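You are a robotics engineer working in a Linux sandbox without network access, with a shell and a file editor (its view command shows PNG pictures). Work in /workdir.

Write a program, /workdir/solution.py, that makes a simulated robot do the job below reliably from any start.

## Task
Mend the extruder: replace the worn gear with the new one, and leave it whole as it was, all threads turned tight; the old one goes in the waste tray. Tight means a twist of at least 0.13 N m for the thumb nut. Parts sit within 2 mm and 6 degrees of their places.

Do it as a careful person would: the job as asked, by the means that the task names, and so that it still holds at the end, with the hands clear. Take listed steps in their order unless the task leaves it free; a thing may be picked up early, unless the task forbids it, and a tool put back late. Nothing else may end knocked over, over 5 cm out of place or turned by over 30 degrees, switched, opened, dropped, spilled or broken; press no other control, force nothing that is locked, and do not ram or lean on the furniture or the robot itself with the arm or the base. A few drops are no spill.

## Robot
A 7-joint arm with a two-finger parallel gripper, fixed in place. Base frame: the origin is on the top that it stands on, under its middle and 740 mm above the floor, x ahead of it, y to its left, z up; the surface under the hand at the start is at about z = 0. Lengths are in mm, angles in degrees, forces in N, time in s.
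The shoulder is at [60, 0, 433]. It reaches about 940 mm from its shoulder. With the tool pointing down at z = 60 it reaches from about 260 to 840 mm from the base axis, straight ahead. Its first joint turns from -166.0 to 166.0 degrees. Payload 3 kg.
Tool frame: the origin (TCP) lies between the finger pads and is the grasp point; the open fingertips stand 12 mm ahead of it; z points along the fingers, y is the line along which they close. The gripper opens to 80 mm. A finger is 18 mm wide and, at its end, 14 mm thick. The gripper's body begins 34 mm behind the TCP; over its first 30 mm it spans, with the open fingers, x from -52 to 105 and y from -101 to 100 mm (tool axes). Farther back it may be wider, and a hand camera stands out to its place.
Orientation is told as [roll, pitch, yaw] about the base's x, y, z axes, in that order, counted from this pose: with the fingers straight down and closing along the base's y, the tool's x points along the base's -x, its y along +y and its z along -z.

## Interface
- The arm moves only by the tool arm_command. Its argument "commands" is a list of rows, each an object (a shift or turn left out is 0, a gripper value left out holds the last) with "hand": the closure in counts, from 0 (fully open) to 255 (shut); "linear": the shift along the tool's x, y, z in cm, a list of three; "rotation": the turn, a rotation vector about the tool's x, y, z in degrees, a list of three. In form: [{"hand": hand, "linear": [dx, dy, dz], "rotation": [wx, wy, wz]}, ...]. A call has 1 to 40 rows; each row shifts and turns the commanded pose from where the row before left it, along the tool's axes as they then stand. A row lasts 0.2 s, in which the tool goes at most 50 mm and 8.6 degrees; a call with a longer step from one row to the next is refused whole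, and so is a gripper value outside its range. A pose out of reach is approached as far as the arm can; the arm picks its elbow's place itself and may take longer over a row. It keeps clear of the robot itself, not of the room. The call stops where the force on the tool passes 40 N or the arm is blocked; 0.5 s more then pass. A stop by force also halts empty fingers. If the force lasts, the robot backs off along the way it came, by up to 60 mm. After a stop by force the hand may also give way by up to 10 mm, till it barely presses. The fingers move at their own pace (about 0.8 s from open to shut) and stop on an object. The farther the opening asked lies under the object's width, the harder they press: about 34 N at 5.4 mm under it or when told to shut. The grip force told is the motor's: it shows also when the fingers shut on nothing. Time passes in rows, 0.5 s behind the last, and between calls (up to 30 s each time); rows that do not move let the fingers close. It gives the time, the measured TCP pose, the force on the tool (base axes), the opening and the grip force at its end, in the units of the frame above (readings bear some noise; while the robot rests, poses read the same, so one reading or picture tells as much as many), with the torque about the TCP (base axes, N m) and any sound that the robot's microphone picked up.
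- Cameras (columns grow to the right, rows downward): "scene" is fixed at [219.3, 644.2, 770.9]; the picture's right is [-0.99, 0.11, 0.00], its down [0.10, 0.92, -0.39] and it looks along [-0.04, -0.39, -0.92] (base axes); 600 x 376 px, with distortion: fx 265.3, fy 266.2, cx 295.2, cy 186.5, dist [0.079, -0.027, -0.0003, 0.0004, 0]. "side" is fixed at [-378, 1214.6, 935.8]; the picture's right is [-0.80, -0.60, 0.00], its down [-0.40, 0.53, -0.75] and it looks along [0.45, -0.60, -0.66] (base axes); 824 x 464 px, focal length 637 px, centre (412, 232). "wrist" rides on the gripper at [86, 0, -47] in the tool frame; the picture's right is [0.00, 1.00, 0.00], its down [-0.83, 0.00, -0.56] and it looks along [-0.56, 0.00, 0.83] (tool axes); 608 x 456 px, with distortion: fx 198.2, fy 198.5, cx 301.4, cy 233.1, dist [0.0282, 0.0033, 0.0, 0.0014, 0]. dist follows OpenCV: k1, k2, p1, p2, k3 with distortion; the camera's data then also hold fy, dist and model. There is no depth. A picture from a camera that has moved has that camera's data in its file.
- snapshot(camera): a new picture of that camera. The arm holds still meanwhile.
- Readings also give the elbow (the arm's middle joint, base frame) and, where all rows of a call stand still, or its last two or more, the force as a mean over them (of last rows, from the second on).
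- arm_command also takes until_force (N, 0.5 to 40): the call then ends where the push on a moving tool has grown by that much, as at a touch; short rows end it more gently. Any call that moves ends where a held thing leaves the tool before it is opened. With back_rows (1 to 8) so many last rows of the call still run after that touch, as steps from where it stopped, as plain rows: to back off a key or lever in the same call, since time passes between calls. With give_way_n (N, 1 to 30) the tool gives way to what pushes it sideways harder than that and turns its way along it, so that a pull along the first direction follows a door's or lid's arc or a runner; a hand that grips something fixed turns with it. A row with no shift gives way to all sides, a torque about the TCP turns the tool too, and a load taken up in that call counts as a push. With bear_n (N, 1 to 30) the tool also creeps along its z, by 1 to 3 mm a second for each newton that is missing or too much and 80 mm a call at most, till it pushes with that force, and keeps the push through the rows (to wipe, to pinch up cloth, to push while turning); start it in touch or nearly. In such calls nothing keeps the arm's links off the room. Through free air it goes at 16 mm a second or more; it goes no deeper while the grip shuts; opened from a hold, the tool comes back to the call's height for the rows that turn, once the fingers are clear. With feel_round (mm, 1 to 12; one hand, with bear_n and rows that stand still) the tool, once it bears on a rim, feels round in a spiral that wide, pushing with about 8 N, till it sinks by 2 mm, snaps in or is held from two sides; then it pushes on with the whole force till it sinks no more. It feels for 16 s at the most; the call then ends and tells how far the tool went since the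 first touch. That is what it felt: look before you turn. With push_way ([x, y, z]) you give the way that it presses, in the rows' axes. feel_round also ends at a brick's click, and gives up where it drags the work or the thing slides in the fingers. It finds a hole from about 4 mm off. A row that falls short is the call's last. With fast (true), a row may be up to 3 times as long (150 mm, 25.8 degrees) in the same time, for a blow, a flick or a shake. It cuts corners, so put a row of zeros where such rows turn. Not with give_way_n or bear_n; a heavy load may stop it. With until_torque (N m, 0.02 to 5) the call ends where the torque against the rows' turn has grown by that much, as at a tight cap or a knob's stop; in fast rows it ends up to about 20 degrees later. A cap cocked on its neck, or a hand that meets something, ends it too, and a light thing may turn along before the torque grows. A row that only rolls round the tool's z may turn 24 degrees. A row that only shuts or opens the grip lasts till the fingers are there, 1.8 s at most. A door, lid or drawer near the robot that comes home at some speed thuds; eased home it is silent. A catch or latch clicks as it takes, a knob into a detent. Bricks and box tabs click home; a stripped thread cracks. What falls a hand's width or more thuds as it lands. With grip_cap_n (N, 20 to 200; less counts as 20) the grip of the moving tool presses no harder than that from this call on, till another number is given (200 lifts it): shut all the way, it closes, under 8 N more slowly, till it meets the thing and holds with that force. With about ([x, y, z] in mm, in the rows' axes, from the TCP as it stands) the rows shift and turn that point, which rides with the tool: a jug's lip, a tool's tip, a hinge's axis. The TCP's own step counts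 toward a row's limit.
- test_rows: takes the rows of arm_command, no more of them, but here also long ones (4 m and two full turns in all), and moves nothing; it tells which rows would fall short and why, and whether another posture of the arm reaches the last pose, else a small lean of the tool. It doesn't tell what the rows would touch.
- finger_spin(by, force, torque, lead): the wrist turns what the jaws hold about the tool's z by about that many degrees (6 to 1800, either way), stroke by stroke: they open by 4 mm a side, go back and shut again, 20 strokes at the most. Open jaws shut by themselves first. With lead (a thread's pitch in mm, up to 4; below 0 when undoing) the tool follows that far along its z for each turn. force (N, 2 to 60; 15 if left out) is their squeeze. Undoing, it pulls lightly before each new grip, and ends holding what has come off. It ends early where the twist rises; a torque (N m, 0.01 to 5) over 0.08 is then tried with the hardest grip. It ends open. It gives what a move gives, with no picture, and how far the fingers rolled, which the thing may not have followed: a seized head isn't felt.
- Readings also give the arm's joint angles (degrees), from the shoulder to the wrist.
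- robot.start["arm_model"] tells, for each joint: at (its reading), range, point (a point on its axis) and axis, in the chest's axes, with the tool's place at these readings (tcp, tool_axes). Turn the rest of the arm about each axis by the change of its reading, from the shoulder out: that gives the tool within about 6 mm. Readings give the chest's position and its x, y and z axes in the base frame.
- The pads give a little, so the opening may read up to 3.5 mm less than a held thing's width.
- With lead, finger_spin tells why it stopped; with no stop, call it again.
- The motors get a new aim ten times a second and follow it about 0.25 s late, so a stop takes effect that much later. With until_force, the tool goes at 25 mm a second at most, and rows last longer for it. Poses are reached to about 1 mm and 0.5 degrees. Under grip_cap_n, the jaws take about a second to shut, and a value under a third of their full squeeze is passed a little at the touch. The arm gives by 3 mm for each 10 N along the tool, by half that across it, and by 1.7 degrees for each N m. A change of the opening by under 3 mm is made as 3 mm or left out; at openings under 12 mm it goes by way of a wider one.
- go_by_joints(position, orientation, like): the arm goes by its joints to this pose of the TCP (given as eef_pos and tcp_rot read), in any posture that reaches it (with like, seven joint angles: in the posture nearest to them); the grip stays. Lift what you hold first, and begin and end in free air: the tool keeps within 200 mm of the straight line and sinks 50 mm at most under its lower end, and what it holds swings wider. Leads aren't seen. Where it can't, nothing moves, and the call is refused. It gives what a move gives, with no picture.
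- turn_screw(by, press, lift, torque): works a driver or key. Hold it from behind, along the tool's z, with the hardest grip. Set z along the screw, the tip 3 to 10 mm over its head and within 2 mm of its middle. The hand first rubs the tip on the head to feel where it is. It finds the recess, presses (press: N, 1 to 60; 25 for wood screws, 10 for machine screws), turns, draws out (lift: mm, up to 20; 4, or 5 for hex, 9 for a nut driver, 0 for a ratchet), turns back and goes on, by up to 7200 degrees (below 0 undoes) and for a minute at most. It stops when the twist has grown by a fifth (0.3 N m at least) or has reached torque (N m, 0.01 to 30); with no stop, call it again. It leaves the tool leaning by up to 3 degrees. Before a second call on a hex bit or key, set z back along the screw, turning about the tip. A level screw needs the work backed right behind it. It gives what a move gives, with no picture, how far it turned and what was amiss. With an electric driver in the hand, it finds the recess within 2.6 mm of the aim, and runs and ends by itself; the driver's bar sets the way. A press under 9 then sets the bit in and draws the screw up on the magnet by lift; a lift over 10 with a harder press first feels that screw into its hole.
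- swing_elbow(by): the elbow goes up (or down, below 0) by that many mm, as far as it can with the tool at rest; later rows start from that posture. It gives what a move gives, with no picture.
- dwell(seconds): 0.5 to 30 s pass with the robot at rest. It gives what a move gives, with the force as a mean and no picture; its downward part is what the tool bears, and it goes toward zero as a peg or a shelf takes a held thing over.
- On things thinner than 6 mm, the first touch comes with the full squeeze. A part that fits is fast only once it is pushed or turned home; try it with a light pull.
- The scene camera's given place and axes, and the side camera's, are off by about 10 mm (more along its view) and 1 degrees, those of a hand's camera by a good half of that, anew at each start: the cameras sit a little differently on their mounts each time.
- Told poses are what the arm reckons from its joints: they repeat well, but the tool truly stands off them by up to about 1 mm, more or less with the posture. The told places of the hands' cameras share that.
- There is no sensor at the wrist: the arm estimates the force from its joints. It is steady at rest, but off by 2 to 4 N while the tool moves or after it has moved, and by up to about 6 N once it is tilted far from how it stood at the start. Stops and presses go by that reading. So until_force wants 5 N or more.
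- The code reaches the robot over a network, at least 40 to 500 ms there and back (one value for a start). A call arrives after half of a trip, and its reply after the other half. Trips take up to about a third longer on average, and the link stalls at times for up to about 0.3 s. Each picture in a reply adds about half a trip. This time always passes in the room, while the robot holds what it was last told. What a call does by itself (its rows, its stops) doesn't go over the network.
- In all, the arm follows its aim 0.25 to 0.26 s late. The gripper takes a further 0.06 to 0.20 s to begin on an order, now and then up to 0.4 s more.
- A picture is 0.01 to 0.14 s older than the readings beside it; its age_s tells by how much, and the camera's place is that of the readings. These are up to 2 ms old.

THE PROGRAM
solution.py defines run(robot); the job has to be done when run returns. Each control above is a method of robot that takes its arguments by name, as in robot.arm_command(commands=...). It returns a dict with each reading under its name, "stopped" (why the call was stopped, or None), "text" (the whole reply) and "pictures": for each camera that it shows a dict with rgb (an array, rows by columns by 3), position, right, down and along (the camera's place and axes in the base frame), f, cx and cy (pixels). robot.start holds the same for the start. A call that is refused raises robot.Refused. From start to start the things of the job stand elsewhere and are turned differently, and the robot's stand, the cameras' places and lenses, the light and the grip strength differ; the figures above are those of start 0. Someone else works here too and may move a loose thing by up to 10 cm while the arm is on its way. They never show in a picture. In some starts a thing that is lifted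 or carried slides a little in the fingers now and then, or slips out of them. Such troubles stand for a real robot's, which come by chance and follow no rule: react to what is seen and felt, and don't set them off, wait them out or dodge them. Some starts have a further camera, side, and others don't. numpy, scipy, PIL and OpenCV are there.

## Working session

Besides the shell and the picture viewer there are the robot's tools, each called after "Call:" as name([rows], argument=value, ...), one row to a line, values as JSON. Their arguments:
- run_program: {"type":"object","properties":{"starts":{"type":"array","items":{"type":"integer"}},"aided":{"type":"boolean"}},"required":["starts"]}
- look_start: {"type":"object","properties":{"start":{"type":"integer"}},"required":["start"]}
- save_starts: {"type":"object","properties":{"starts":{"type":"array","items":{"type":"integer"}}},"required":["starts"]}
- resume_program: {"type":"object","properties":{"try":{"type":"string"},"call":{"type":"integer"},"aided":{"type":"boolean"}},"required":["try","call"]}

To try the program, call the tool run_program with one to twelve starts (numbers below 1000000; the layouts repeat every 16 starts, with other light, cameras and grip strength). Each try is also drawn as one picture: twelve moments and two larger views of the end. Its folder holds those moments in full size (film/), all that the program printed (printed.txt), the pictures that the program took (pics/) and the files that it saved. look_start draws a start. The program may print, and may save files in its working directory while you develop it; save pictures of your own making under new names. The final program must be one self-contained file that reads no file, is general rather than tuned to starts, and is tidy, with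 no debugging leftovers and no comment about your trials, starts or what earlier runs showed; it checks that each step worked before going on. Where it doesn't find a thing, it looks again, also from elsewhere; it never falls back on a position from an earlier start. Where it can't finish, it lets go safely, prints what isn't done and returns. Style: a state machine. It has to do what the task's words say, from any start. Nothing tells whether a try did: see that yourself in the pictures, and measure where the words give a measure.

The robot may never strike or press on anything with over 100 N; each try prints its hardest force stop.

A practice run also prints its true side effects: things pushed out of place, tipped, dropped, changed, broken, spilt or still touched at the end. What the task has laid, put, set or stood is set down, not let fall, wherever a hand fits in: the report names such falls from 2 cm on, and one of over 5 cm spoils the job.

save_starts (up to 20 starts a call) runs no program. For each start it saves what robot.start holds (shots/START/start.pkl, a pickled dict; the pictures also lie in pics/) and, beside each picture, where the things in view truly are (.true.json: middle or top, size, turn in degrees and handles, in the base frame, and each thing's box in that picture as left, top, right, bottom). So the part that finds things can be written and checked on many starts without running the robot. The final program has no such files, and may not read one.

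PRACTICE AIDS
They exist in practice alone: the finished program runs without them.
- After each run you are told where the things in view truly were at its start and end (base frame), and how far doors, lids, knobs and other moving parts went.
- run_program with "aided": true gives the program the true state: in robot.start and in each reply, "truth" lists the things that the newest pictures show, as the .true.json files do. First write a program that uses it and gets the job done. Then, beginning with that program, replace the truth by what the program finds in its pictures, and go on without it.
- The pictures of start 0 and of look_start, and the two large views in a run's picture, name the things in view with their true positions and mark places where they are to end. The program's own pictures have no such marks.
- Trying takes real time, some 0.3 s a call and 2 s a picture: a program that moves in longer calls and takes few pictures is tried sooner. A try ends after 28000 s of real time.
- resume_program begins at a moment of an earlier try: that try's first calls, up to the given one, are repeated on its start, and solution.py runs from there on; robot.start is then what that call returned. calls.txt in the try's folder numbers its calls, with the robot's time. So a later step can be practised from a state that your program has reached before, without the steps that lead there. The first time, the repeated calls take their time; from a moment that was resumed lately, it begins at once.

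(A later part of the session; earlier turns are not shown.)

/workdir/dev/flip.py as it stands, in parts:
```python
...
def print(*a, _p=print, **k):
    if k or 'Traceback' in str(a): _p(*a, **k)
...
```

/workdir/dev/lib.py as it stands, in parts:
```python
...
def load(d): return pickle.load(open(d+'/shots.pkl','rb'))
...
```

```bash
cd /workdir; cat src/30_vision.py src/35_finding.py
```

```text
# ---------------------------------------------------------------- pictures

def balance(rgb):
    """Scales a picture so that the table and the paper come out as 1."""
    pixels = rgb[::4, ::4].reshape(-1, 3).astype(np.float32)
    grey = pixels[np.ptp(pixels, axis=1) < 0.3 * pixels.max(axis=1) + 1]
    if len(grey) < 100:
        grey = pixels
    light = grey.sum(axis=1)
    white = np.median(grey[light >= np.percentile(light, 35)], axis=0)
    return rgb.astype(np.float32) / np.maximum(white, 1)


def colour_share(rgb, name):
    """How surely, from 0 to 1, balanced pixels have the named colour."""
    if name.startswith("not "):
        return 1 - colour_share(rgb, name[4:])
    r, g, b = (rgb[..., k] + 0.03 for k in range(3))
    if name == "teal":
        return ramp(g / r, 1.15, 1.6) * ramp(b / g, 1.3, 1.15) * ramp(g, 0.1, 0.18)
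    if name == "yellow":
        return ramp(b / g, 0.75, 0.45) * ramp(g / r, 0.6, 0.72) * ramp(r, 0.15, 0.3)
    if name == "brass":
        return ramp(b / r, 0.72, 0.45) * ramp(g / r, 0.35, 0.5) * ramp(r, 0.1, 0.22)
    if name == "orange":
        return ramp(g / r, 0.76, 0.62) * ramp((g - b) / r, 0.04, 0.12) * ramp(r, 0.12, 0.25)
    if name == "red":
        return ramp(g / r, 0.6, 0.35) * ramp((g - b) / r, 0.14, 0.07) * ramp(r, 0.15, 0.3)
    if name == "beige":
        glare = 0.185 * np.clip(r, 0.5, 1.15)
        return ramp(b / g - glare, 0.77, 0.72) * ramp(b / r, 0.48, 0.58) * ramp(g / r, 0.76, 0.85) * ramp(r, 0.12, 0.25)
    top = np.maximum(np.maximum(r, g), b)
    plain = ramp(np.minimum(np.minimum(r, g), b) / top, 0.45, 0.7)
    if name == "black":
        return ramp(top, 0.55, 0.33) * plain
    if name == "dim":
        return -np.log(top) / 1.2
    if name == "soot":
        return -np.log(top) / 1.2 * plain
    if name == "shade":
        return ramp(np.log(top), 0.1, -1.5)
    if name == "dark":
        return ramp(top, 0.75, 0.35)
    if name == "grey":
        return ramp(top, 1.0, 0.5) * plain
    if name == "pale":
        return ramp(top, 0.55, 0.75) * ramp(np.minimum(np.minimum(r, g), b) / top, 0.7, 0.85)
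    raise KeyError(name)


def sample(image, uv):
    uv = np.asarray(uv, np.float32)
    flat = uv.reshape(-1, 2)
    padded = np.pad(flat, ((0, -len(flat) % 512), (0, 0))).reshape(-1, 512, 2)
    values = cv2.remap(image, padded, None, cv2.INTER_LINEAR, borderMode=cv2.BORDER_REPLICATE)
    return values.reshape((-1,) + image.shape[2:])[:len(flat)].reshape(uv.shape[:-1] + image.shape[2:])


def told_camera(picture):
    pose = shift(*picture["position"])
    pose[:3, :3] = Rotation.from_matrix(np.column_stack([picture[k] for k in ("right", "down", "along")])).as_matrix()
    return pose


class View:
    """One picture with its camera's pose; a hand picture also knows the tool's pose and opening."""

    def __init__(self, picture, pose, tool=None, opening=80.0):
        self.rgb = balance(np.asarray(picture["rgb"])[..., :3])
        self.size = np.array(self.rgb.shape[1::-1])
        self.focal = np.array([picture["f"], picture.get("fy", picture["f"])], float)
        self.middle = np.array([picture["cx"], picture["cy"]], float) - 0.5
        self.dist = np.array(picture.get("dist", np.zeros(5)), float)
        self.pose, self.tool, self.opening = pose, tool, opening
        self.maps = {}

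    def colour(self, name):
        if name not in self.maps:
            self.maps[name] = colour_share(cv2.GaussianBlur(self.rgb, (0, 0), 0.7), name).astype(np.float32)
        return self.maps[name]

    def flatten(self, points, camera=None):
        """Undistorted image coordinates (in focal lengths) and depths of points in the base frame."""
        local = apply(inverse(self.pose if camera is None else camera), points)
        return local[..., :2] / np.maximum(local[..., 2:], 1.0), local[..., 2]

    def project(self, points, camera=None):
        flat = np.clip(self.flatten(points, camera)[0], -2.5, 2.5)
        x, y = flat[..., 0], flat[..., 1]
        k1, k2, p1, p2, k3 = self.dist
        r2 = x * x + y * y
        gain = np.maximum(1 + r2 * (k1 + r2 * (k2 + r2 * k3)), 0.8)
        bent = np.stack([x * gain + 2 * p1 * x * y + p2 * (r2 + 2 * x * x),
                         y * gain + p1 * (r2 + 2 * y * y) + 2 * p2 * x * y], axis=-1)
        return bent * self.focal + self.middle

    def on_level(self, uv, z):
        """Where the rays through these pixels meet the height z."""
        bent = (np.asarray(uv, float).reshape(-1, 1, 2) - self.middle) / self.focal
        flat = cv2.undistortPoints(bent, np.eye(3), self.dist).reshape(-1, 2)
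        rays = np.column_stack([flat, np.ones(len(flat))]) @ self.pose[:3, :3].T
        eye = place(self.pose)
        return eye + rays * ((z - eye[2]) / np.minimum(rays[:, 2], -0.05))[:, None]

    def hand(self):
        return [] if self.tool is None else moved(finger_shapes(self.opening), self.tool)

    def behind(self, points, shapes, margin=0.0):
        """Which points lie within the silhouette of any of the shapes, widened by margin pixels."""
        flat = self.flatten(points)[0]
        hidden = np.zeros(flat.shape[:-1], bool)
        for shape in shapes:
            corners, depth = self.flatten(shape.corners)
            if depth.max() < 5:
                continue
            hull = corners[convex_order(corners)]
            normals = outward_normals(hull)
            hidden |= (flat @ normals.T - (hull * normals).sum(axis=1)).max(axis=-1) < margin / self.focal[0]
        return hidden

    def shows(self, points, hiders=(), margin=2.0):
        uv = self.project(points)
        inside = ((uv > 3) & (uv < self.size - 4)).all(axis=-1) & (self.flatten(points)[1] > 15)
        return inside & ~self.behind(points, self.hand() + list(hiders), margin)

    def share(self, points, colour):
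        return sample(self.colour(colour), self.project(points))

    def blobs(self, colour, smallest=6, hiders=()):
        """The pixels of each patch of a colour, leaving out what the hiders cover."""
        hidden = cv2.dilate(silhouette(self, self.hand() + list(hiders), np.eye(4), (0, 0), self.size, fine=1), np.ones((3, 3)))
        count, labels, stats, _ = cv2.connectedComponentsWithStats(((self.colour(colour) > 0.5) & (hidden == 0)).astype(np.uint8))
        return [np.argwhere(labels == k)[:, ::-1].astype(float)
                for k in range(1, count) if stats[k, cv2.CC_STAT_AREA] >= smallest]


def convex_order(flat):
    return cv2.convexHull(flat.astype(np.float32), returnPoints=False).ravel()


def outward_normals(hull):
    sides = np.roll(hull, -1, axis=0) - hull
    normals = np.column_stack([sides[:, 1], -sides[:, 0]])
    return normals / np.maximum(np.linalg.norm(normals, axis=1, keepdims=True), 1e-12)


# ---------------------------------------------------------------- fitting shapes to edges

def contour(view, shape, pose, spacing=3.0):
    """Evenly spaced points (own frame) along a shape's outline, and their outward normals in the picture."""
    flat, depth = view.flatten(apply(pose, shape.corners))
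    if depth.min() < 15 or (isinstance(shape, Rim) and not shape.moved(pose).faces(place(view.pose))):
        return np.zeros((0, 3)), np.zeros((0, 2))
    order = convex_order(flat)
    loop = np.append(order, order[0])
    run = np.append(0, np.cumsum(np.linalg.norm(np.diff(flat[loop], axis=0), axis=1))) * view.focal[0]
    stops = np.linspace(0, run[-1], int(np.clip(run[-1] / spacing, 16, 300)), endpoint=False)
    points = np.column_stack([np.interp(stops, run, shape.corners[loop, k]) for k in range(3)])
    uv = view.project(apply(pose, points))
    along = np.roll(uv, -1, axis=0) - np.roll(uv, 1, axis=0)
    normals = np.column_stack([along[:, 1], -along[:, 0]])
    return points, normals / np.maximum(np.linalg.norm(normals, axis=1, keepdims=True), 1e-9)


def find_edges(view, uv, normals, colour, reach):
    """For each pixel, how far along its normal the colour ends, and whether it clearly does."""
    step, side = 0.5, 4
    offsets = np.arange(-reach - side * step, reach + side * step + 0.01, step)
    track = uv[:, None] + offsets[:, None] * normals[:, None]
    share, rgb = sample(view.colour(colour), track), sample(view.rgb, track)
    fall = share[:, :-2 * side] - share[:, 2 * side:]
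    slope = np.linalg.norm(rgb[:, side + 2:2 - side] - rgb[:, side - 2:-2 - side], axis=2)
    best = np.argmax(fall * slope * (1 - 0.3 * np.abs(offsets[side:-side]) / reach), axis=1)
    rows = np.arange(len(uv))
    window = rgb[rows[:, None], best[:, None] + np.arange(2 * side + 1)]
    jump = window[:, 0] - window[:, -1]
    mix = ((window - window[:, -1:]) * jump[:, None]).sum(axis=2) / np.maximum((jump ** 2).sum(axis=1), 1e-6)[:, None]
    distance = offsets[best] + step * (np.clip(mix, 0, 1).sum(axis=1) - 0.5)
    plain_step = np.linalg.norm(jump, axis=1) > np.minimum(0.12, 0.3 * window.max(axis=(1, 2)))
    return distance, (fall[rows, best] > 0.25) & plain_step


def match(view, shapes, pose, reach, hiders=()):
    """Pairs outline points with edges in the picture. Shapes listed first hide those after them.

    Returns the points (own frame), their normals, the edges' pixels and how many points were in sight.
    """
    hiders = list(hiders)
    found, in_sight = [(np.zeros((0, 3)), np.zeros((0, 2)), np.zeros((0, 2)))], 0
    for shape in shapes:
        if shape.colour:
            points, normals = contour(view, shape, pose)
            seen = view.shows(apply(pose, points), hiders)
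            if seen.any():
                points, normals = points[seen], normals[seen]
                uv = view.project(apply(pose, points))
                distance, clear = find_edges(view, uv, normals, shape.colour, reach)
                found.append((points[clear], normals[clear], (uv + distance[:, None] * normals)[clear]))
                in_sight += len(points)
        if isinstance(shape, Outline):
            hiders.append(shape.moved(pose))
    return (*(np.vstack(column) for column in zip(*found)), in_sight)


def edge_gaps(view, matches, pose, camera=None):
    points, normals, edges, _ = matches
    return ((view.project(apply(pose, points), camera) - edges) * normals).sum(axis=1)


def soften(gaps, scale):
    """Residuals whose squares make a Cauchy loss."""
    return np.sign(gaps) * scale * np.sqrt(np.log1p((gaps / scale) ** 2))


def fit(views, shapes, guess, slack, reaches=(8, 4, 2), hiders=()):
    """Moves a guessed pose till the shapes lie on the pictures' edges.

    slack: the expected error along and about each of the part's own axes; 0 holds that one still.
    Returns the pose and the share of the outline in sight that lies on an edge.
    """
    slack = np.array(slack, float)
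    free = np.zeros(6)
    for reach in reaches:
        matches = [match(view, shapes, guess @ twist(free * slack), reach, hiders) for view in views]

        def residuals(values):
            pose = guess @ twist(values * slack)
            gaps = [edge_gaps(view, pairs, pose) for view, pairs in zip(views, matches)]
            return np.append(soften(np.concatenate(gaps), reach / 4), values)

        free = least_squares(residuals, free, max_nfev=15).x
    pose = guess @ twist(free * slack)
    return pose, agreement(views, shapes, pose, hiders)


def tally(views, shapes, pose, hiders=()):
    """How many outline points lie on an edge, and how many are in sight."""
    hits = total = 0
    for view in views:
        matches = match(view, shapes, pose, 2, hiders)
        hits += int((np.abs(edge_gaps(view, matches, pose)) < 1.2).sum())
        total += matches[3]
    return hits, total


def agreement(views, shapes, pose, hiders=()):
    hits, total = tally(views, shapes, pose, hiders)
    return hits / max(total, 20)


def calibrate(views, shapes, sightings, mount):
    """Finds the hand camera's pose in the tool frame, together with the pose of a thing on the table.

    sightings: where each picture on its own shows that thing. The views are put right as well.
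    """
    slack = np.array([8, 8, 30, 1, 1, 1, 30, 30, 8], float)
    guess = upright((*place(sightings[0])[:2], 0), heading(sightings[0]))

    def unpack(values):
        values = values * slack
        return mount @ twist(values[:6]), guess @ upright((*values[6:8], 0), values[8])

    def residuals(values):
        camera, pose = unpack(values)
        gaps = [edge_gaps(view, pairs, pose, view.tool @ camera) for view, pairs in zip(views, matches)]
        return np.append(soften(np.concatenate(gaps), tolerance), 3 * values)

    free = np.zeros(9)
    for reach, tolerance in ((3, 30), (6, 2), (3, 0.8), (2, 0.8)):
        matches = [match(view, shapes, pose, reach) for view, pose in zip(views, sightings)]
        free = least_squares(residuals, free, max_nfev=15).x
        camera, pose = unpack(free)
        sightings = [pose] * len(views)
        for view in views:
            view.pose = view.tool @ camera
    return unpack(free)


# ---------------------------------------------------------------- fitting toothed wheels to patches

def silhouette(view, shapes, pose, corner, size, fine=3):
    """How much of each pixel of a window the shapes cover."""
    canvas = np.zeros((size[1] * fine, size[0] * fine), np.uint8)
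    uv = view.project(apply(pose, np.vstack([np.zeros((0, 3))] + [shape.corners for shape in shapes])))
    grid = np.round(((uv - corner + 0.5) * fine - 0.5) * 16).astype(np.int32)
    for points in np.split(grid, np.cumsum([len(shape.corners) for shape in shapes], dtype=int))[:-1]:
        cv2.fillConvexPoly(canvas, cv2.convexHull(points), 255, shift=4)
    return cv2.resize(canvas, tuple(size), interpolation=cv2.INTER_AREA).astype(np.float32) / 255


class Patch:
    """The window of a picture in which some shapes of one colour are expected."""

    def __init__(self, view, shapes, guess, hiders):
        uv = view.project(apply(guess, np.vstack([shape.corners for shape in shapes])))
        self.view, self.shapes = view, shapes
        self.corner = np.clip(uv.min(axis=0) - 16, 0, view.size - 8).astype(int)
        self.size = np.clip(uv.max(axis=0) + 16, self.corner + 8, view.size).astype(int) - self.corner
        covered = silhouette(view, view.hand() + list(hiders), np.eye(4), self.corner, self.size)
        self.clear = cv2.dilate(covered, np.ones((5, 5))) < 0.1
        (left, top), (right, bottom) = self.corner, self.corner + self.size
        self.seen = view.colour(shapes[-1].colour)[top:bottom, left:right] * self.clear

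    def drawn(self, pose):
        return cv2.GaussianBlur(silhouette(self.view, self.shapes, pose, self.corner, self.size), (0, 0), 0.9) * self.clear


def fit_patch(views, shapes, guess, slack, blurs=(3, 1.5, 0.7), hiders=()):
    """Like fit, for outlines too jagged to follow. Returns the pose and how well the patches are covered."""
    slack = np.array(slack, float)
    patches = [Patch(view, shapes, guess, hiders) for view in views]

    def misfit(values, blur):
        pose = guess @ twist(values * slack)
        return np.concatenate([cv2.GaussianBlur(patch.drawn(pose) - patch.seen, (0, 0), blur).ravel() for patch in patches]
                              + [0.3 * values])

    free = np.zeros(6)
    nudges = np.diag(np.array([0.3, 0.3, 0.3, 0.8, 0.8, 0.8]) / np.maximum(slack, 1e-9))[slack > 0]
    for blur in blurs:
        for _ in range(4):
            slopes = np.column_stack([misfit(free + nudge, blur) - misfit(free - nudge, blur) for nudge in nudges]) / 2
            free = free - np.linalg.lstsq(slopes, misfit(free, blur), rcond=None)[0] @ nudges
    pose = guess @ twist(free * slack)
    both = np.hstack([np.stack([patch.drawn(pose).ravel(), patch.seen.ravel()]) for patch in patches])
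    return pose, float(both.min(axis=0).sum() / max(both.max(axis=0).sum(), 50))


# ---------------------------------------------------------------- finding things in one picture

FAINT_FIT = 0.35
GOOD_FIT = 0.45
SURE_FIT = 0.6


def best_of(results):
    return max(results, key=lambda result: result[1], default=(np.eye(4), 0.0))


def likeness(view, marks, places):
    """For each row (x, y, yaw) of places, how well the picture shows all groups of marks there."""
    angles = np.radians(places[:, 2:])
    logs = []
    for group in marks:
        x, y, z = group.corners.T
        points = np.stack(np.broadcast_arrays(places[:, :1] + x * np.cos(angles) - y * np.sin(angles),
                                              places[:, 1:2] + x * np.sin(angles) + y * np.cos(angles), z), axis=-1)
        shares = np.where(view.shows(points), view.share(points, group.colour), 0.3)
        logs.append(np.log(0.03 + shares.mean(axis=1)))
    return np.exp(np.mean(logs, axis=0))


def search(view, marks, anchors, yaws, step):
    """Lays each anchor on each patch of its colour at each yaw, and climbs from the best of these."""
    seeds = []
    for group in anchors:
        for pixels in sorted(view.blobs(group.colour), key=len)[-20:]:
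            for anchor in group.corners:
                middle = view.on_level(pixels.mean(axis=0), anchor[2])[0]
                seeds += [[*(middle - apply(turn(z=yaw), anchor))[:2], yaw] for yaw in yaws]
    if not seeds:
        return np.eye(4), 0.0
    places = np.array(seeds)
    neighbours = np.array(list(itertools.product((0, -1, 1), repeat=3))) * [step, step, 4]
    for scale in (1, 1, 0.5, 0.5, 0.25):
        best = places[np.argsort(-likeness(view, marks, places))[:16]]
        places = np.unique((best[:, None] + neighbours * scale).reshape(-1, 3).round(2), axis=0)
    scores = likeness(view, marks, places)
    plateau = (scores > scores.max() - 0.01) & (np.abs(places - places[scores.argmax()]) < 12).all(axis=1)
    x, y, yaw = places[plateau].mean(axis=0)
    return upright((x, y, 0), yaw), float(scores.max())


def find_whole_extruder(view):
    anchors = [Marks([[16, 0, 108]], "yellow"), Marks([[0, 0, 85]], "teal")]
    return search(view, BODY_MARKS + TOP_MARKS, anchors, range(0, 360, 10), 8)


def find_leaflet(view):
    return search(view, LEAFLET_MARKS, LEAFLET_ICONS, range(0, 360, 5), 6)


def footprints(view, colour, height, hiders=()):
    """For each patch of a colour: the pose, length and width that it has if it lies at this height."""
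    for pixels in view.blobs(colour, 8, hiders):
        points = view.on_level(pixels, height)[:, :2].astype(np.float32)
        middle, (along, across), yaw = cv2.minAreaRect(points)
        yield upright((*middle, 0), yaw if along >= across else yaw + 90), max(along, across), min(along, across)


def find_tray(view, hiders):
    return best_of(fit([view], TRAY, pose @ turn(z=yaw), (20, 20, 0, 0, 0, 10), (12, 6, 3, 2), hiders)
                   for pose, along, across in footprints(view, "red", 15) if 60 < along < 200 and across > 40
                   for yaw in (0, 90))


def fit_part(view, kind, guess, slack, hiders=()):
    """The pose of a part near a guess, and a score from 0 to 1 that is over GOOD_FIT if it is there."""
    if not kind.toothed:
        return fit([view], kind.shapes, guess, slack, hiders=hiders)
    yaws = (0, -5, 5) if slack[5] > 3 else (0,)
    pose, cover = best_of(fit_patch([view], kind.shapes, guess @ turn(z=yaw), slack, hiders=hiders) for yaw in yaws)
    return pose, float(ramp(cover, 0.6, 1.0))


def sightings(view, kind, floor, hiders):
    """The poses at which a part that stands on a floor would explain a patch in the picture."""
    for colour, height, long, wide in kind.cues:
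        for pose, along, across in footprints(view, colour, floor.top + height, hiders):
            if 0.4 * long < along < 1.2 * long + 2 * kind.size[2] and across > 0.25 * wide and floor.bears(pose, 15):
                hidden = (long - along) / 2
                for slide in (-hidden, hidden) if hidden > 10 and kind is COVER else (0,):
                    yield shift(z=floor.top) @ pose @ shift(slide)


def find_standing(view, kind, table, hiders):
    """The poses and scores of all that looks like such a part standing on the table."""
    found = [fit_part(view, kind, guess, (8, 8, 0, 0, 0, 8 if kind.period else 0), hiders)
             for guess in sightings(view, kind, table, hiders)]
    return [(pose, score) for pose, score in found if score >= GOOD_FIT]


# ---------------------------------------------------------------- finding how a fallen part lies

def attitudes(kind):
    """The ways in which a part can come to rest, as poses over the place where it would stand."""
    if kind is COVER:
        turns = [turn(), turn(x=90)] + [turn(y=pitch) @ turn(x=roll) for pitch, roll in ((-24, 0), (24, 0), (0, -45), (0, 45))]
    else:
        turns = [turn(), turn(x=180)] + [turn(z=yaw) @ turn(x=90) for yaw in range(0, 360, 45)]
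    poses = [turned @ inverse(kind.middle) for turned in turns]
    return [shift(z=-kind.lowest(pose)) @ pose for pose in poses]


def fit_fallen(views, kind, standing, hiders):
    """The poses and scores of a part about a place, in each attitude: flat on that floor, and leaning on something."""
    for attitude, flat in itertools.product(attitudes(kind), (True, False)):
        slack = (8, 8, 0, 0, 0, 15) if flat else (8, 8, 8, 20, 20, 15)
        if kind.toothed:
            shapes = moved(kind.solid(kind.shapes[-1].colour, teeth=kind.waists[-1].width / 2 - 1), attitude)
            pose, cover = fit_patch(views, shapes, standing, slack, (4, 1.5), hiders)
            score = float(ramp(cover, 0.5, 0.95))
        else:
            reaches = (12, 6, 3, 2) if kind is COVER else (7, 4, 2)
            pose, score = fit(views, moved(kind.shapes, attitude), standing, slack, reaches, hiders)
        yield pose @ attitude, score if flat else score - 0.08


def right_way_round(views, kind, pose, hiders):
    """Of a pose and its double, the one at which the pictures bear out the part's marks."""
    def edges(pose):
        hits, total = tally(views, kind.tells, fit(views, kind.tells, pose, (1.5, 1.5, 0, 0, 0, 0), (4, 2), hiders)[0], hiders)
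        return hits - 0.45 * total

    def contrast(pose):
        mark = kind.tells[0]
        steps = [[view.share(apply(pose, mark.corners * scale), mark.colour).mean() for scale in (0.3, 0.6, 0.9, 2.2)]
                 for view in views if mark.moved(pose).faces(place(view.pose))]
        return float(np.mean(np.array(steps) @ [1, 1, 1, -3])) if steps else 0.0

    on_its_side = kind in (KNOB, NUT) and abs(tilt(pose) - 90) < 25
    return max((pose, pose @ kind.double), key=contrast if on_its_side else edges)
```

```bash
cd /workdir; cat dev/wrap.py dev/build.sh dev/lib.py dev/final.py dev/cut.sh; ls runs/026_start109 runs/026_start110; cat runs/026_start109/printed.txt; echo; cat runs/026_start110/printed.txt; ls shots
```

```text
# ======================= development wrapper =======================
import pickle, traceback, time
np.set_printoptions(precision=2, suppress=True, linewidth=250)
_STD = {'time_s','eef_pos','tcp_rot','wrist_force','torque','grip_width','finger_force','joint angles','elbow','chest position','chest axes','stopped','text','truth','pictures',"joints allow a turn about the tool's z of",'mean force'}
_log = open('log.txt', 'w', buffering=1)
_G = {}
def note(tag, pose=None, score=None):
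    if pose is None: print(tag, file=_log); return
    sc = round(score, 2) if isinstance(score, float) else score
    if tag.startswith(('held', 'grip')):
        r = rotation_vector(DOWN @ pose @ turn(z=-heading(DOWN @ pose)))
        print('   ', tag, place(pose), 'lean', r[:2], 'yaw %.1f' % heading(DOWN @ pose), sc, file=_log)
    else: print('   ', tag, place(pose), '%.1f' % heading(pose), sc, file=_log)
class _Spy:
    def __init__(s, robot):
        s._r = robot; s.start = robot.start; s.Refused = robot.Refused; s.n = 0; s.seen = {}; s.last = robot.start
        s.shots = open('shots.bin', 'wb'); s._truth(robot.start)
    def _truth(s, r):
        out = []; cnt = {}
        for o in r.get('truth') or []:
            if 'centre' not in o: continue
            k = o['name']; v = (*[int(c) for c in o['centre']], int(o['yaw']), int(o.get('tilt', 0)))
            cnt.setdefault(k, []).append(v)
        for k, vs in cnt.items():
            new = [v for v in vs if v not in s.seen.get(k, [])]
            if new: out.append(f"{k.split()[-1] if k.split()[-1] != 'gear' else k.split()[0]}{new}")
            s.seen[k] = (vs + [v for v in s.seen.get(k, []) if v not in vs])[:2 if k == 'thumb nut' else 1]
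        return ' '.join(out).replace(', ', ',')
    def __getattr__(s, name):
        def call(**kw):
            if s.n > 1100: raise RuntimeError('dev call cap')
            r = getattr(s._r, name)(**kw); s.n += 1
            if name == 'snapshot':
                pic = dict(r['pictures'][kw['camera']]); pic['rgb'] = cv2.imencode('.png', pic['rgb'])[1]
                job = _G['job']; room = job.room
                st = dict(extruder=room.extruder, leaflet=room.leaflet, tray=room.tray, parts=[(p.where.name, p.pose, p.grip, p.rise) for p in room.parts])
                pickle.dump(dict(n=s.n, cam=kw['camera'], pic=pic, tool=job.arm.tool, w=job.arm.opening, mount=job.arm.mount, truth=r.get('truth'), room=st), s.shots); s.shots.flush()
                print(f'#{s.n} look', s._truth(r), file=_log)
            elif name == 'test_rows':
                print(f'#{s.n} test', {k: v for k, v in r.items() if k not in _STD}, file=_log)
            else:
                a = {k: v for k, v in kw.items() if k != 'commands' and v is not None}
                extra = {k: v for k, v in r.items() if k not in _STD and not k.startswith('stop')}
                print(f'#{s.n}', name[:3], len(kw.get('commands', [])), *a.values(), f"t{r['time_s']:.0f}", 'p', *r['eef_pos'], 'r', *r['tcp_rot'], 'F', *r['wrist_force'], 'Tz', r['torque'][2], 'w', r['grip_width'], r['finger_force'], 'J', *[int(r['joint angles'][k]) for k in (2, 4, 5)], ('STOP ' + r['stopped'][:60]) if r['stopped'] else '', extra or '', s._truth(r), file=_log)
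            return r
        return call
def run(robot):
    job = _G['job'] = Job(_Spy(robot))
    try: job.run()
    except Exception:
        traceback.print_exc(file=_log); print(traceback.format_exc()[-600:])
#!/bin/bash
cd /workdir; cat src/[0-9]*.py dev/wrap.py "$@" > solution.py; python3 -c "import ast;ast.parse(open('solution.py').read())"
import sys,glob,pickle,time
sys.path.insert(0,'/workdir/dev')
from sheet import sheet
for f in sorted(glob.glob('/workdir/src/[0-9]*.py')): exec(compile(open(f).read(),f,'exec'))
np.set_printoptions(precision=2, suppress=True, linewidth=200)
def toview(x,mount=np.eye(4)):
    T=shift(*x['p']); T[:3,:3]=x['R']
    return View(x['pic'],T,x['w'],mount)
def load(d): return pickle.load(open(d+'/shots.pkl','rb'))
def tpose(x,name,k=0):
    o=[o for o in x['truth'] if o['name']==name][k]
    return upright((*o['centre'][:2],0),o['yaw'])
def draw(view,shapes,pose,scale=2,reach=2,crop=None,hiders=(),hand=True,im=None):
    if im is None:
        im=np.clip(view.rgb[...,::-1]*170,0,255).astype(np.uint8)
        im=cv2.resize(im,None,fx=scale,fy=scale,interpolation=cv2.INTER_CUBIC)
    def px(uv): return tuple(int(v) for v in np.round((uv+0.5)*scale-0.5))
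    for s in shapes:
        P,n=contour(view,s,pose)
        for uv in view.project(apply(pose,P)): cv2.circle(im,px(uv),1,(255,0,255) if s.colour else (255,255,0),-1)
    if hand:
        for s in view.hand():
            P,n=contour(view,s,np.eye(4))
            for uv in view.project(P): cv2.circle(im,px(uv),0,(255,255,0),-1)
    m=match(view,shapes,pose,reach,hiders)
    for uv,g in zip(m[2],edge_gaps(view,m,pose)): cv2.circle(im,px(uv),1,(0,255,0) if abs(g)<1.2 else (0,0,255),-1)
    if crop is not None:
        c=np.array(px(view.project(crop[0]))); h=crop[1]
        im=cv2.copyMakeBorder(im,h,h,h,h,0); c=np.clip(c,0,[im.shape[1]-2*h,im.shape[0]-2*h]); im=im[c[1]:c[1]+2*h,c[0]:c[0]+2*h]
    return im
def note(*a): pass
def shots(run):
    out={}
    with open(f'/workdir/runs/{run}/shots.bin','rb') as f:
        while True:
            try: x=pickle.load(f)
            except EOFError: break
            out[x['n']]=x
    return out
def sview(x):
    pic=dict(x['pic']); pic['rgb']=cv2.imdecode(pic['rgb'],1)
    return View(pic,x['tool']@x['mount'],x['tool'],x['w']) if x['cam']=='wrist' else View(pic,told_camera(pic))
def sroom(x):
    r=Room(); st=x['room']; r.extruder,r.leaflet,r.tray=st['extruder'],st['leaflet'],st['tray']
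    for p,(w,pose,grip,rise) in zip(r.parts,st['parts']): p.where,p.pose,p.grip,p.rise=Where[{"THREAD":"LOOSE","TABLE":"PARKED","LYING":"FALLEN"}.get(w,w)],pose,grip,rise
    return r
def tr(x,name): return [o for o in x['truth'] or [] if o['name']==name]
def toview(x,mount=np.eye(4)):
    T=shift(*x['p']); T[:3,:3]=x['R']
    return View(x['pic'],told_camera(x['pic'])@mount,T,x['w'])
# builds the clean solution: no notes, no wrapper
import glob,re,ast
text=''.join(open(f).read() for f in sorted(glob.glob('/workdir/src/[0-9]*.py')))
text=open('/workdir/dev/header.txt').read()+''.join(l for l in text.splitlines(True) if not re.match(r'\s*note\(',l))
text=re.sub(r'\n{4,}','\n\n\n',text); text=re.sub(r'\n+(# -{20,})',r'\n\n\n\1',text).rstrip()+'\n'
tree=ast.parse(text); assert 'note(' not in text
names=[n.name for n in ast.walk(tree) if isinstance(n,(ast.FunctionDef,ast.ClassDef))]+[t.id for n in tree.body if isinstance(n,ast.Assign) for t in n.targets if isinstance(t,ast.Name)]
print('used once:',[n for n in names if len(re.findall(r'\b'+n+r'\b',text))==1])
print('colours:',{c:text.count(f'"{c}"') for c in re.findall(r'name == "(\w+)"',text)})
print('lines',text.count('\n'),'longest',max(map(len,text.splitlines())))
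open('/workdir/solution.py','w').write(text)
#!/bin/bash
# dev/cut.sh run from to : compact log lines between call numbers
awk -v a=$2 -v b=$3 '/^#/{n=substr($1,2)+0} n>=a && n<=b' /workdir/runs/$1/log.txt | grep -v '^#[0-9]* look *$' | sed -e 's/ Tz [-0-9.]*//' -e 's/STOP the force on the tool changed.\{0,28\}/TOUCH/' -e 's/  */ /g' | cut -c1-${4:-200}
runs/026_start109:
calls.txt
film
film.png
pics
printed.txt
solution.py

runs/026_start110:
calls.txt
film
film.png
pics
printed.txt
solution.py
SEEK: the new gear was not found
SEEK: the new gear was not found
SEEK: the new gear was not found
SEEK: the new gear was not found
SEEK: the new gear was not found
SEEK: the new gear was not found
Not done: the feed knob is not fitted.
Not done: the thumb nut is not fitted.
Not done: the thumb nut is not fitted.
Not done: the gear cover is not fitted.
Not done: the new gear is not fitted.

SEEK: the new gear was not found
SEEK: the arm was stopped: stopped in row 4: the arm was blocked (forearm on something outside); the commanded pose is now the measured one
SEEK: the new gear was not found
SEEK: the arm was stopped: stopped in row 4: the arm was blocked (forearm on something outside); the commanded pose is now the measured one
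SEEK: the new gear was not found
SEEK: the new gear was not found
Not done: the feed knob is not fitted.
Not done: the thumb nut is not fitted.
Not done: the thumb nut is not fitted.
Not done: the gear cover is not fitted.
Not done: the new gear is not fitted.
0
1
10
11
12
13
14
15
2
3
4
5
6
7
8
9
```

```bash
cd /workdir; cat > dev/lay.py <<'E'
import json,glob,numpy as np
for s in range(16):
    fs=sorted(glob.glob(f'/workdir/shots/{s}/**/*.true.json',recursive=True))
    things={}
    for f in fs:
        d=json.load(open(f))
        L=d if isinstance(d,list) else d.get('things',d.get('truth'))
        for o in L:
            if 'centre' in o or 'middle' in o: things[o['name']]=o
    print(s,' | '.join(f"{k} {[round(v) for v in o.get('centre',o.get('middle'))]} {round(o.get('yaw',0))}" for k,o in things.items() if k in ('new gear','waste tray','gear cover')), [k for k in things] if s==0 else '')
E
python3 dev/lay.py; ls shots/13 shots/13/*; wc -l runs/026_start109/calls.txt runs/026_start110/calls.txt; sed -n 1,5p runs/026_start110/calls.txt
```

```text
0 new gear [220, 251, 11] 8 | gear cover [234, 525, 91] -90 ['new gear', 'gear cover', 'thumb nut', 'feed knob', 'worn gear', 'geared extruder']
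1 new gear [306, 122, 11] 108 | gear cover [501, 170, 91] -135 
2 new gear [-1, 390, 11] 79 | gear cover [184, 525, 91] -90 
3 new gear [138, 349, 11] -145 | gear cover [134, 525, 91] -90 
4 new gear [327, 309, 11] -64 | gear cover [284, 525, 91] -90 
5 new gear [285, 88, 11] 94 | gear cover [466, 206, 91] -135 | waste tray [664, 361, 13] -135 
6 new gear [241, 253, 11] -33 | gear cover [284, 475, 91] -90 | waste tray [314, 725, 13] -90 
7 new gear [243, 357, 11] -107 | gear cover [234, 525, 91] -90 
8 new gear [353, 292, 11] 62 | gear cover [284, 475, 91] -90 
9 new gear [184, 316, 11] -89 | gear cover [234, 475, 91] -90 
10 new gear [143, 321, 11] 127 | gear cover [184, 525, 91] -90 
11 new gear [142, 385, 11] -154 | gear cover [284, 475, 91] -90 
12 new gear [418, 108, 11] 21 | gear cover [607, 206, 91] -135 
13 new gear [15, 309, 11] -81 | gear cover [184, 525, 91] -90 
14 new gear [45, 305, 11] 1 | gear cover [134, 475, 91] -90 | waste tray [164, 725, 13] -90 
15 new gear [237, 298, 11] -71 | gear cover [234, 475, 91] -90 
shots/13/start.pkl

shots/13:
pics
start.pkl

shots/13/pics:
000_scene.json
000_scene.png
000_scene.true.json
000_side.json
000_side.png
000_side.true.json
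000_wrist.json
000_wrist.png
000_wrist.true.json
  305 runs/026_start109/calls.txt
  338 runs/026_start110/calls.txt
  643 total
1 8.9 s arm_command
2 11.3 s arm_command
3 11.5 s snapshot
4 14.2 s arm_command
5 14.3 s snapshot
```

View /workdir/runs/026_start110/film.png

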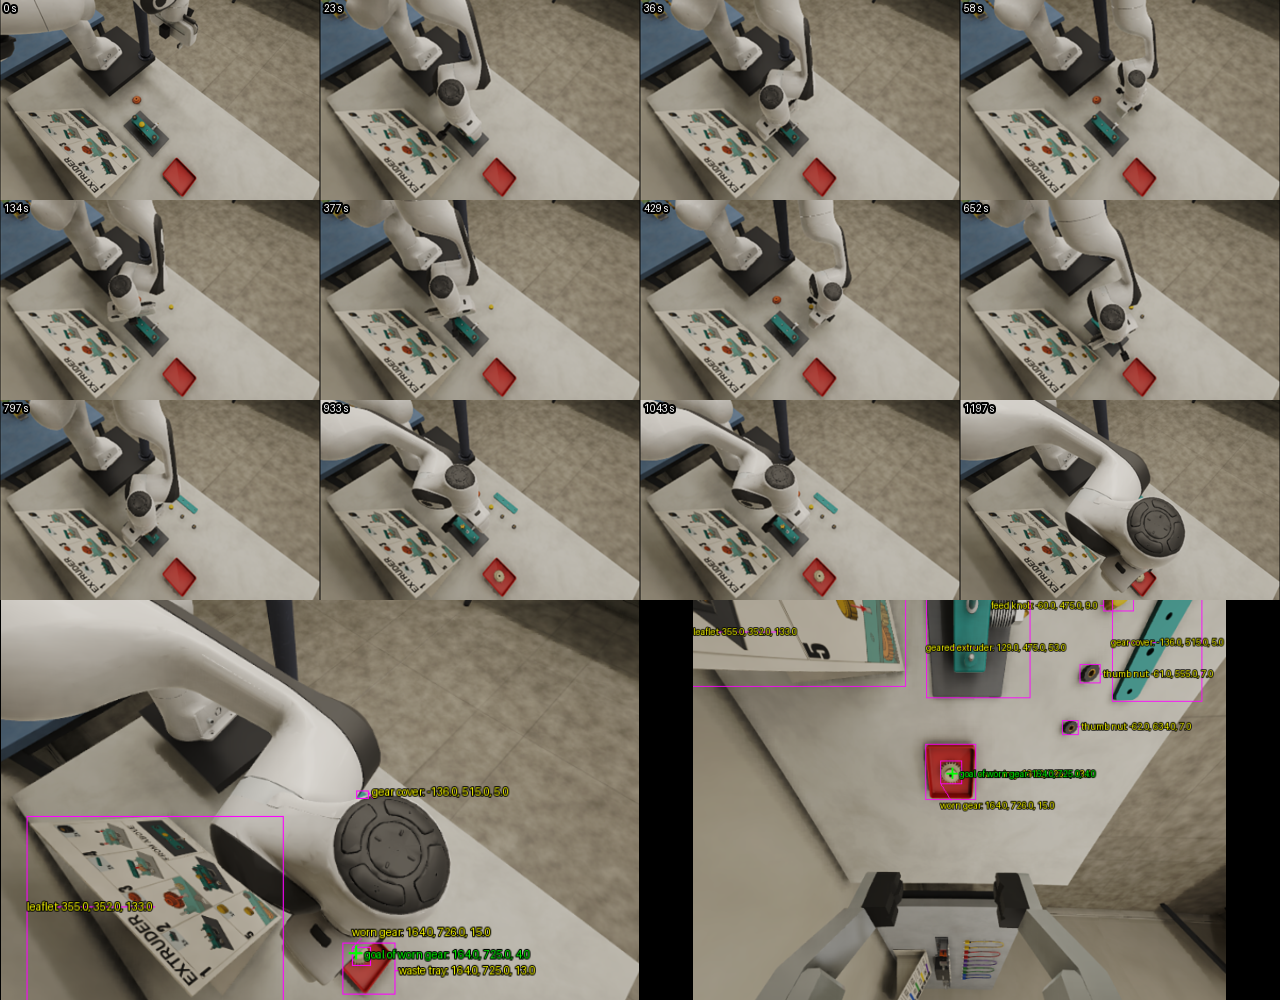

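```bash
cd /workdir; bash dev/build.sh
```

```text
(no output)
```

Call:
run_program(starts=[108,109,110], aided=true)

```text
start 108: the program ran to its end; ended at 523 s after 105 calls; force stops 0; side effects: none; picture: runs/027_start108/film.png
truly, at the start (base frame, mm): new gear middle [418.0, 108.0, 11.0], turned 21.0 degrees; gear cover middle [607.0, 206.0, 91.0], turned -135.0 degrees; thumb nut middle [654.0, 252.0, 102.0], turned -135.0 degrees; thumb nut middle [561.0, 159.0, 102.0], turned -135.0 degrees; feed knob middle [596.0, 194.0, 105.0], turned -135.0 degrees; worn gear middle [620.0, 219.0, 75.0], turned -128.0 degrees; scrap top [805.0, 361.0, 4.0], turned -135.0 degrees; leaflet middle [730.0, 2.0, 133.0], turned -147.0 degrees; geared extruder middle [604.0, 209.0, 53.0], turned -135.0 degrees
truly, at the end (base frame, mm): new gear middle [418.0, 108.0, 11.0], turned 21.0 degrees; gear cover middle [625.0, 500.0, 5.0], turned -135.0 degrees; thumb nut middle [412.0, 287.0, 7.0], turned 42.0 degrees; thumb nut middle [527.0, 401.0, 7.0], turned 39.0 degrees; feed knob middle [470.0, 343.0, 9.0], turned -135.0 degrees; worn gear middle [397.0, 215.0, 11.0], turned -109.0 degrees; scrap top [805.0, 361.0, 4.0], turned -135.0 degrees; geared extruder middle [603.0, 210.0, 53.0], turned -135.0 degrees
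DISCARD: the waste tray is out of reach
DISCARD: the waste tray is out of reach
DISCARD: the waste tray is out of reach
DISCARD: the waste tray is out of reach
DISCARD: the waste tray is out of reach
DISCARD: the waste tray is out of reach
GIVE_UP: the worn gear slipped out of the fingers
Not done: the feed knob is not fitted.
Not done: the thumb nut is not fitted.
Not done: the thumb nut is not fitted.
Not done: the gear cover is not fitted.
Not done: the worn gear is not in the waste tray.
Not done: the new gear is not fitted.

start 109: the program ran to its end; ended at 866 s after 305 calls; force stops 0; side effects: none; picture: runs/027_start109/film.png
truly, at the start (base frame, mm): new gear middle [15.0, 309.0, 11.0], turned -81.0 degrees; gear cover middle [184.0, 525.0, 91.0], turned -90.0 degrees; thumb nut middle [184.0, 591.0, 102.0], turned -90.0 degrees; thumb nut middle [184.0, 459.0, 102.0], turned -90.0 degrees; feed knob middle [184.0, 509.0, 105.0], turned -90.0 degrees; worn gear middle [184.0, 543.0, 75.0], turned -82.0 degrees; scrap top [214.0, 775.0, 4.0], turned -90.0 degrees; leaflet middle [419.0, 467.0, 133.0], turned -85.0 degrees
truly, at the end (base frame, mm): new gear middle [-11.0, 346.0, 11.0], turned -75.0 degrees; gear cover middle [-12.0, 746.0, 5.0], turned -90.0 degrees; thumb nut middle [-12.0, 445.0, 7.0], turned 85.0 degrees; thumb nut middle [-11.0, 605.0, 7.0], turned 86.0 degrees; feed knob middle [-11.0, 525.0, 9.0], turned -90.0 degrees; worn gear middle [207.0, 751.0, 15.0], turned -80.0 degrees; scrap top [213.0, 774.0, 4.0], turned -90.0 degrees; waste tray middle [213.0, 774.0, 13.0], turned -90.0 degrees; geared extruder middle [178.0, 525.0, 53.0], turned -90.0 degrees; leaflet middle [419.0, 467.0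, 133.0], turned -85.0 degrees
SEEK: the new gear was not found
SEEK: the new gear was not found
SEEK: the new gear was not found
SEEK: the new gear was not found
SEEK: the new gear was not found
SEEK: the new gear was not found
Not done: the feed knob is not fitted.
Not done: the thumb nut is not fitted.
Not done: the thumb nut is not fitted.
Not done: the gear cover is not fitted.
Not done: the new gear is not fitted.

start 110: the program ran to its end; ended at 1266 s after 346 calls; force stops 0; side effects: none; picture: runs/027_start110/film.png
truly, at the start (base frame, mm): new gear middle [45.0, 305.0, 11.0], turned 1.0 degrees; gear cover middle [134.0, 475.0, 91.0], turned -90.0 degrees; thumb nut middle [134.0, 541.0, 102.0], turned -90.0 degrees; thumb nut middle [134.0, 409.0, 102.0], turned -90.0 degrees; feed knob middle [134.0, 459.0, 105.0], turned -90.0 degrees; worn gear middle [134.0, 493.0, 75.0], turned -82.0 degrees; scrap top [164.0, 725.0, 4.0], turned -90.0 degrees; geared extruder middle [129.0, 475.0, 53.0], turned -90.0 degrees
truly, at the end (base frame, mm): new gear middle [-62.0, 357.0, 11.0], turned 0.0 degrees; gear cover middle [-137.0, 516.0, 5.0], turned -90.0 degrees; thumb nut middle [-60.0, 636.0, 7.0], turned -90.0 degrees; thumb nut middle [-61.0, 556.0, 7.0], turned -149.0 degrees; feed knob middle [-62.0, 476.0, 9.0], turned -90.0 degrees; worn gear middle [163.0, 725.0, 15.0], turned -83.0 degrees; scrap top [164.0, 725.0, 4.0], turned -90.0 degrees; waste tray middle [164.0, 725.0, 13.0], turned -90.0 degrees; geared extruder middle [128.0, 475.0, 53.0], turned -90.0 degrees; leaflet middle [355.0, 352.0, 133.0], turned -84.0 degrees
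UNSCREW: the thumb nut does not come off
SEEK: the new gear was not found
SEEK: the new gear was not found
SEEK: the arm was stopped: stopped in row 4: the arm was blocked (forearm on something outside); the commanded pose is now the measured one
SEEK: the new gear was not found
SEEK: the new gear was not found
SEEK: the new gear was not found
Not done: the feed knob is not fitted.
Not done: the thumb nut is not fitted.
Not done: the thumb nut is not fitted.
Not done: the gear cover is not fitted.
Not done: the new gear is not fitted.
```

```bash
cd /workdir; grep -n '^==\|^!!' runs/027_start108/log.txt | head -40; awk '/== DISCARD/{c++} c==1' runs/027_start108/log.txt | cut -c1-330 | head -20; grep -n 'tray' runs/027_start108/log.txt | head -5|cut -c1-200; tail -12 runs/027_start108/log.txt | cut -c1-260
```

```text
1:== SURVEY 
18:== CHOOSE 
19:== TAKE_HOLD feed knob
28:== LIFT_OFF feed knob
31:== CHOOSE feed knob
32:== PARK feed knob
45:== CHOOSE feed knob
46:== TAKE_HOLD thumb nut
54:== UNSCREW thumb nut
68:== LIFT_OFF thumb nut
71:== CHOOSE thumb nut
72:== PARK thumb nut
85:== CHOOSE thumb nut
86:== TAKE_HOLD thumb nut
94:== UNSCREW thumb nut
108:== LIFT_OFF thumb nut
111:== CHOOSE thumb nut
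112:== PARK thumb nut
125:== CHOOSE thumb nut
126:== TAKE_HOLD gear cover
136:== LIFT_OFF gear cover
139:== CHOOSE gear cover
140:== PARK gear cover
153:== CHOOSE gear cover
154:== TAKE_HOLD worn gear
164:== LIFT_OFF worn gear
167:== CHOOSE worn gear
168:== DISCARD worn gear
169:!! the waste tray is out of reach
170:== RECOVER worn gear
171:== CHOOSE worn gear
172:== DISCARD worn gear
173:!! the waste tray is out of reach
174:== RECOVER worn gear
175:== CHOOSE worn gear
176:== DISCARD worn gear
177:!! the waste tray is out of reach
178:== RECOVER worn gear
179:== CHOOSE worn gear
180:== DISCARD worn gear
== DISCARD worn gear
!! the waste tray is out of reach
== RECOVER worn gear
== CHOOSE worn gear
3:#2 arm 14 t5 p 569.6 242.6 330.1 r 0.2 -0.2 -44.5 F 0.5 0.9 1.4 Tz -0.06 w 80.0 0.0 J -9 1 48   tray[(805,361,13,-135,0)]
16:    tray [806.89 360.67   0.  ] 44.8 0.88
169:!! the waste tray is out of reach
173:!! the waste tray is out of reach
177:!! the waste tray is out of reach
== RECOVER worn gear
== CHOOSE worn gear
== DISCARD worn gear
!! the waste tray is out of reach
== RECOVER worn gear
== CHOOSE worn gear
== DISCARD worn gear
!! the waste tray is out of reach
== GIVE_UP worn gear
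#103 test {'every row is in reach': ''}
#104 arm 13 t520 p 358.6 217.8 149.6 r -0.2 0.0 44.9 F -0.4 0.5 0.7 Tz 0.08 w 0.0 22.7 J 10 -15 8 STOP stopped in row 10: the held thing left the tool; the command {'heard': 'thud'} worn[(397,215,11,-109,0)]
#105 arm 10 t523 p 358.5 218.1 330.2 r -0.1 0.1 44.9 F 0.7 1.1 1.4 Tz -0.01 w 0.0 22.6 J 17 9 44   
```

```bash
cd /workdir; awk '/== PICK_UP new/{c++} c>=1' runs/027_start109/log.txt | cut -c1-230 | head -70
```

```text
== PICK_UP new gear
#113 test {'every row is in reach': ''}
#114 arm 5 t545 p 206.9 749.5 150.1 r -1.9 -10.0 90.0 F -0.8 -0.7 0.3 Tz -0.05 w 33.8 0.1 J 18 -24 38   
#115 arm 19 t549 p 17.6 337.4 150.7 r -0.2 27.0 84.3 F 0.3 0.3 -1.7 Tz 0.03 w 46.8 0.0 J 32 -7 44   
#116 arm 4 15 t552 p 18.0 331.2 125.6 r 0.3 27.3 84.6 F 0.2 -0.1 -1.2 Tz 0.23 w 46.8 0.0 J 29 -11 40   
#117 arm 5 15 t556 p 17.9 332.0 67.7 r -0.2 27.0 84.4 F 0.7 -0.7 0.2 Tz 0.0 w 46.8 0.1 J 22 -18 33   
#118 look 
    spot new gear [ 15.29 309.87   0.  ] 159.5 0.83
#119 arm 12 10 t559 p 15.0 311.4 31.3 r 0.1 26.7 84.6 F 0.5 0.3 -0.3 Tz 0.23 w 46.8 0.1 J 18 -22 27   
#120 arm 4 10 t560 p 15.0 310.1 27.1 r -0.2 27.1 84.4 F 0.1 -0.2 -0.3 Tz 0.18 w 46.8 0.0 J 18 -23 27   
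#121 arm 3 t562 p 15.0 310.2 27.1 r -0.2 27.1 84.4 F 0.1 -0.4 -0.1 Tz 0.17 w 24.5 32.8 J 18 -23 27   
    grip new gear [-12.08   0.    24.26] lean [  0.18 -27.1 ] yaw -89.9 1
#122 arm 15 12 t566 p 17.2 330.6 67.6 r -0.2 27.1 84.4 F 0.6 -0.9 -0.9 Tz -0.08 w 24.5 32.9 J 22 -18 33   new[(17,330,51,-81,0)]
== CHOOSE new gear
== PARK new gear
#123 test {'every row is in reach': ''}
#124 arm 5 t568 p 17.7 330.9 124.9 r 0.2 27.1 84.6 F 0.9 -1.0 -1.7 Tz -0.04 w 24.5 32.8 J 30 -11 40   new[(18,330,108,-81,1)]
#125 arm 4 t569 p 16.0 337.0 150.2 r -0.2 26.8 84.4 F 1.2 -0.2 -2.4 Tz -0.11 w 24.5 33.0 J 33 -8 43   new[(16,336,134,-81,0)]
#126 arm 4 t571 p -11.7 345.3 150.1 r -0.1 27.5 90.1 F 1.2 -1.6 -2.8 Tz -0.01 w 24.5 33.5 J 34 -10 46   new[(-11,344,134,-75,0)]
#127 arm 6 15 t575 p -11.5 346.4 76.9 r -0.3 27.2 90.0 F 1.0 -0.7 -0.6 Tz 0.08 w 24.5 32.6 J 25 -20 37   new[(-11,345,61,-75,0)]
    stance lean 27 part 0 z 27.1
#128 arm 11 7.0 t578 p -11.0 345.4 40.7 r 0.0 26.8 90.1 F 1.5 0.5 -1.0 Tz 0.09 w 24.5 32.6 J 22 -23 33   new[(-11,345,24,-75,0)]
#129 arm 25 7.0 t582 p -10.6 346.9 27.3 r -0.2 26.9 90.0 F 0.7 -0.6 -0.4 Tz 0.08 w 24.5 33.6 J 20 -24 33 STOP stopped in row 16: the force on the tool changed by as much   new[(-11,346,11,-75,0)]
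#130 arm 3 t584 p -10.6 346.8 27.3 r -0.2 26.9 90.0 F 0.6 -0.7 -0.5 Tz 0.08 w 47.4 0.1 J 20 -24 33   
#131 arm 5 t586 p -11.4 366.8 67.5 r -0.2 26.9 90.0 F 1.2 -1.5 -2.0 Tz -0.14 w 47.4 0.1 J 24 -21 39   
== CHOOSE new gear
== SEEK new gear
#132 look 
    glimpse [-10.77 342.91  21.7 ] 9.8 0.72
    examined new gear tilt 0 local [ 525.61 -183.65   10.95] [ 0.  0. 11.] -0.0 0.0
#133 test {'every row is in reach': ''}
#134 arm 6 t589 p -11.4 367.1 149.6 r -0.2 27.0 90.0 F 0.1 -1.1 -1.2 Tz -0.04 w 47.4 0.1 J 33 -12 47   
#135 arm 18 t593 p 133.4 525.3 200.6 r -0.1 -0.4 -0.3 F -0.1 -1.4 -0.4 Tz -0.01 w 47.4 0.1 J 10 -8 29   
#136 look 
    track [183.12 525.9    0.14] -89.9 0.57
    glimpse [0. 0. 0.] -0.0 0.0
#137 test {'every row is in reach': ''}
#138 arm 26 t600 p 153.7 526.2 200.8 r 0.0 -0.1 -179.8 F -0.2 -1.2 0.2 Tz -0.06 w 47.4 0.0 J 42 -32 34   
#139 look 
    track [183.74 525.61   0.35] -90.0 0.65
    glimpse [0. 0. 0.] -0.0 0.0
#140 test {'every row is in reach': ''}
#141 arm 15 t604 p 13.1 525.2 220.0 r -0.1 0.0 89.8 F 2.0 -1.8 0.6 Tz 0.09 w 47.4 0.0 J 31 -18 33   
#142 look 
    track [182.74 525.52   0.03] -90.1 0.61
    glimpse [0. 0. 0.] -0.0 0.0
#143 test {'every row is in reach': ''}
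#144 arm 15 t608 p 143.5 526.7 330.3 r 0.3 0.1 0.1 F -0.2 -1.4 0.1 Tz -0.01 w 47.4 0.1 J 21 -2 46   
#145 look 
    track [183.76 525.95   0.05] -90.0 0.68
    glimpse [0. 0. 0.] -0.0 0.0
#146 test {'every row is in reach': ''}
#147 arm 15 t613 p 123.3 714.5 219.1 r 0.0 0.1 90.1 F -0.6 -1.2 0.8 Tz 0.11 w 47.4 0.0 J 28 -25 54   
#148 look 
    track [183.3  526.02   0.43] -90.0 0.59
    glimpse [0. 0. 0.] -0.0 0.0
#149 test {'every row is in reach': ''}
#150 arm 16 t619 p 92.7 339.2 221.7 r 0.0 0.1 90.1 F 0.6 -1.1 0.7 Tz 0.07 w 47.4 0.1 J 42 18 22   
#151 arm 4 t620 p 93.2 336.2 220.7 r 0.0 0.1 90.1 F 0.4 -0.9 0.9 Tz 0.08 w 47.4 0.1 J 42 18 22   
#152 look 
    track [182.98 526.41   0.11] -90.0 0.74
    glimpse [0. 0. 0.] -0.0 0.0
#153 test {'every row is in reach': ''}
#154 arm 15 t624 p -15.7 526.3 329.8 r 0.2 -0.2 0.0 F 0.8 -2.1 0.2 Tz -0.03 w 47.4 0.1 J 59 -11 47   
#155 look 
    track [183.93 525.91  -0.07] -90.0 0.66
    glimpse [0. 0. 0.] -0.0 0.0
#156 test {'every row is in reach': ''}
#157 arm 15 t629 p 203.0 335.0 328.7 r 0.4 0.0 90.0 F 0.0 -0.8 0.9 Tz 0.01 w 47.4 0.1 J 24 14 45   
#158 look 
```

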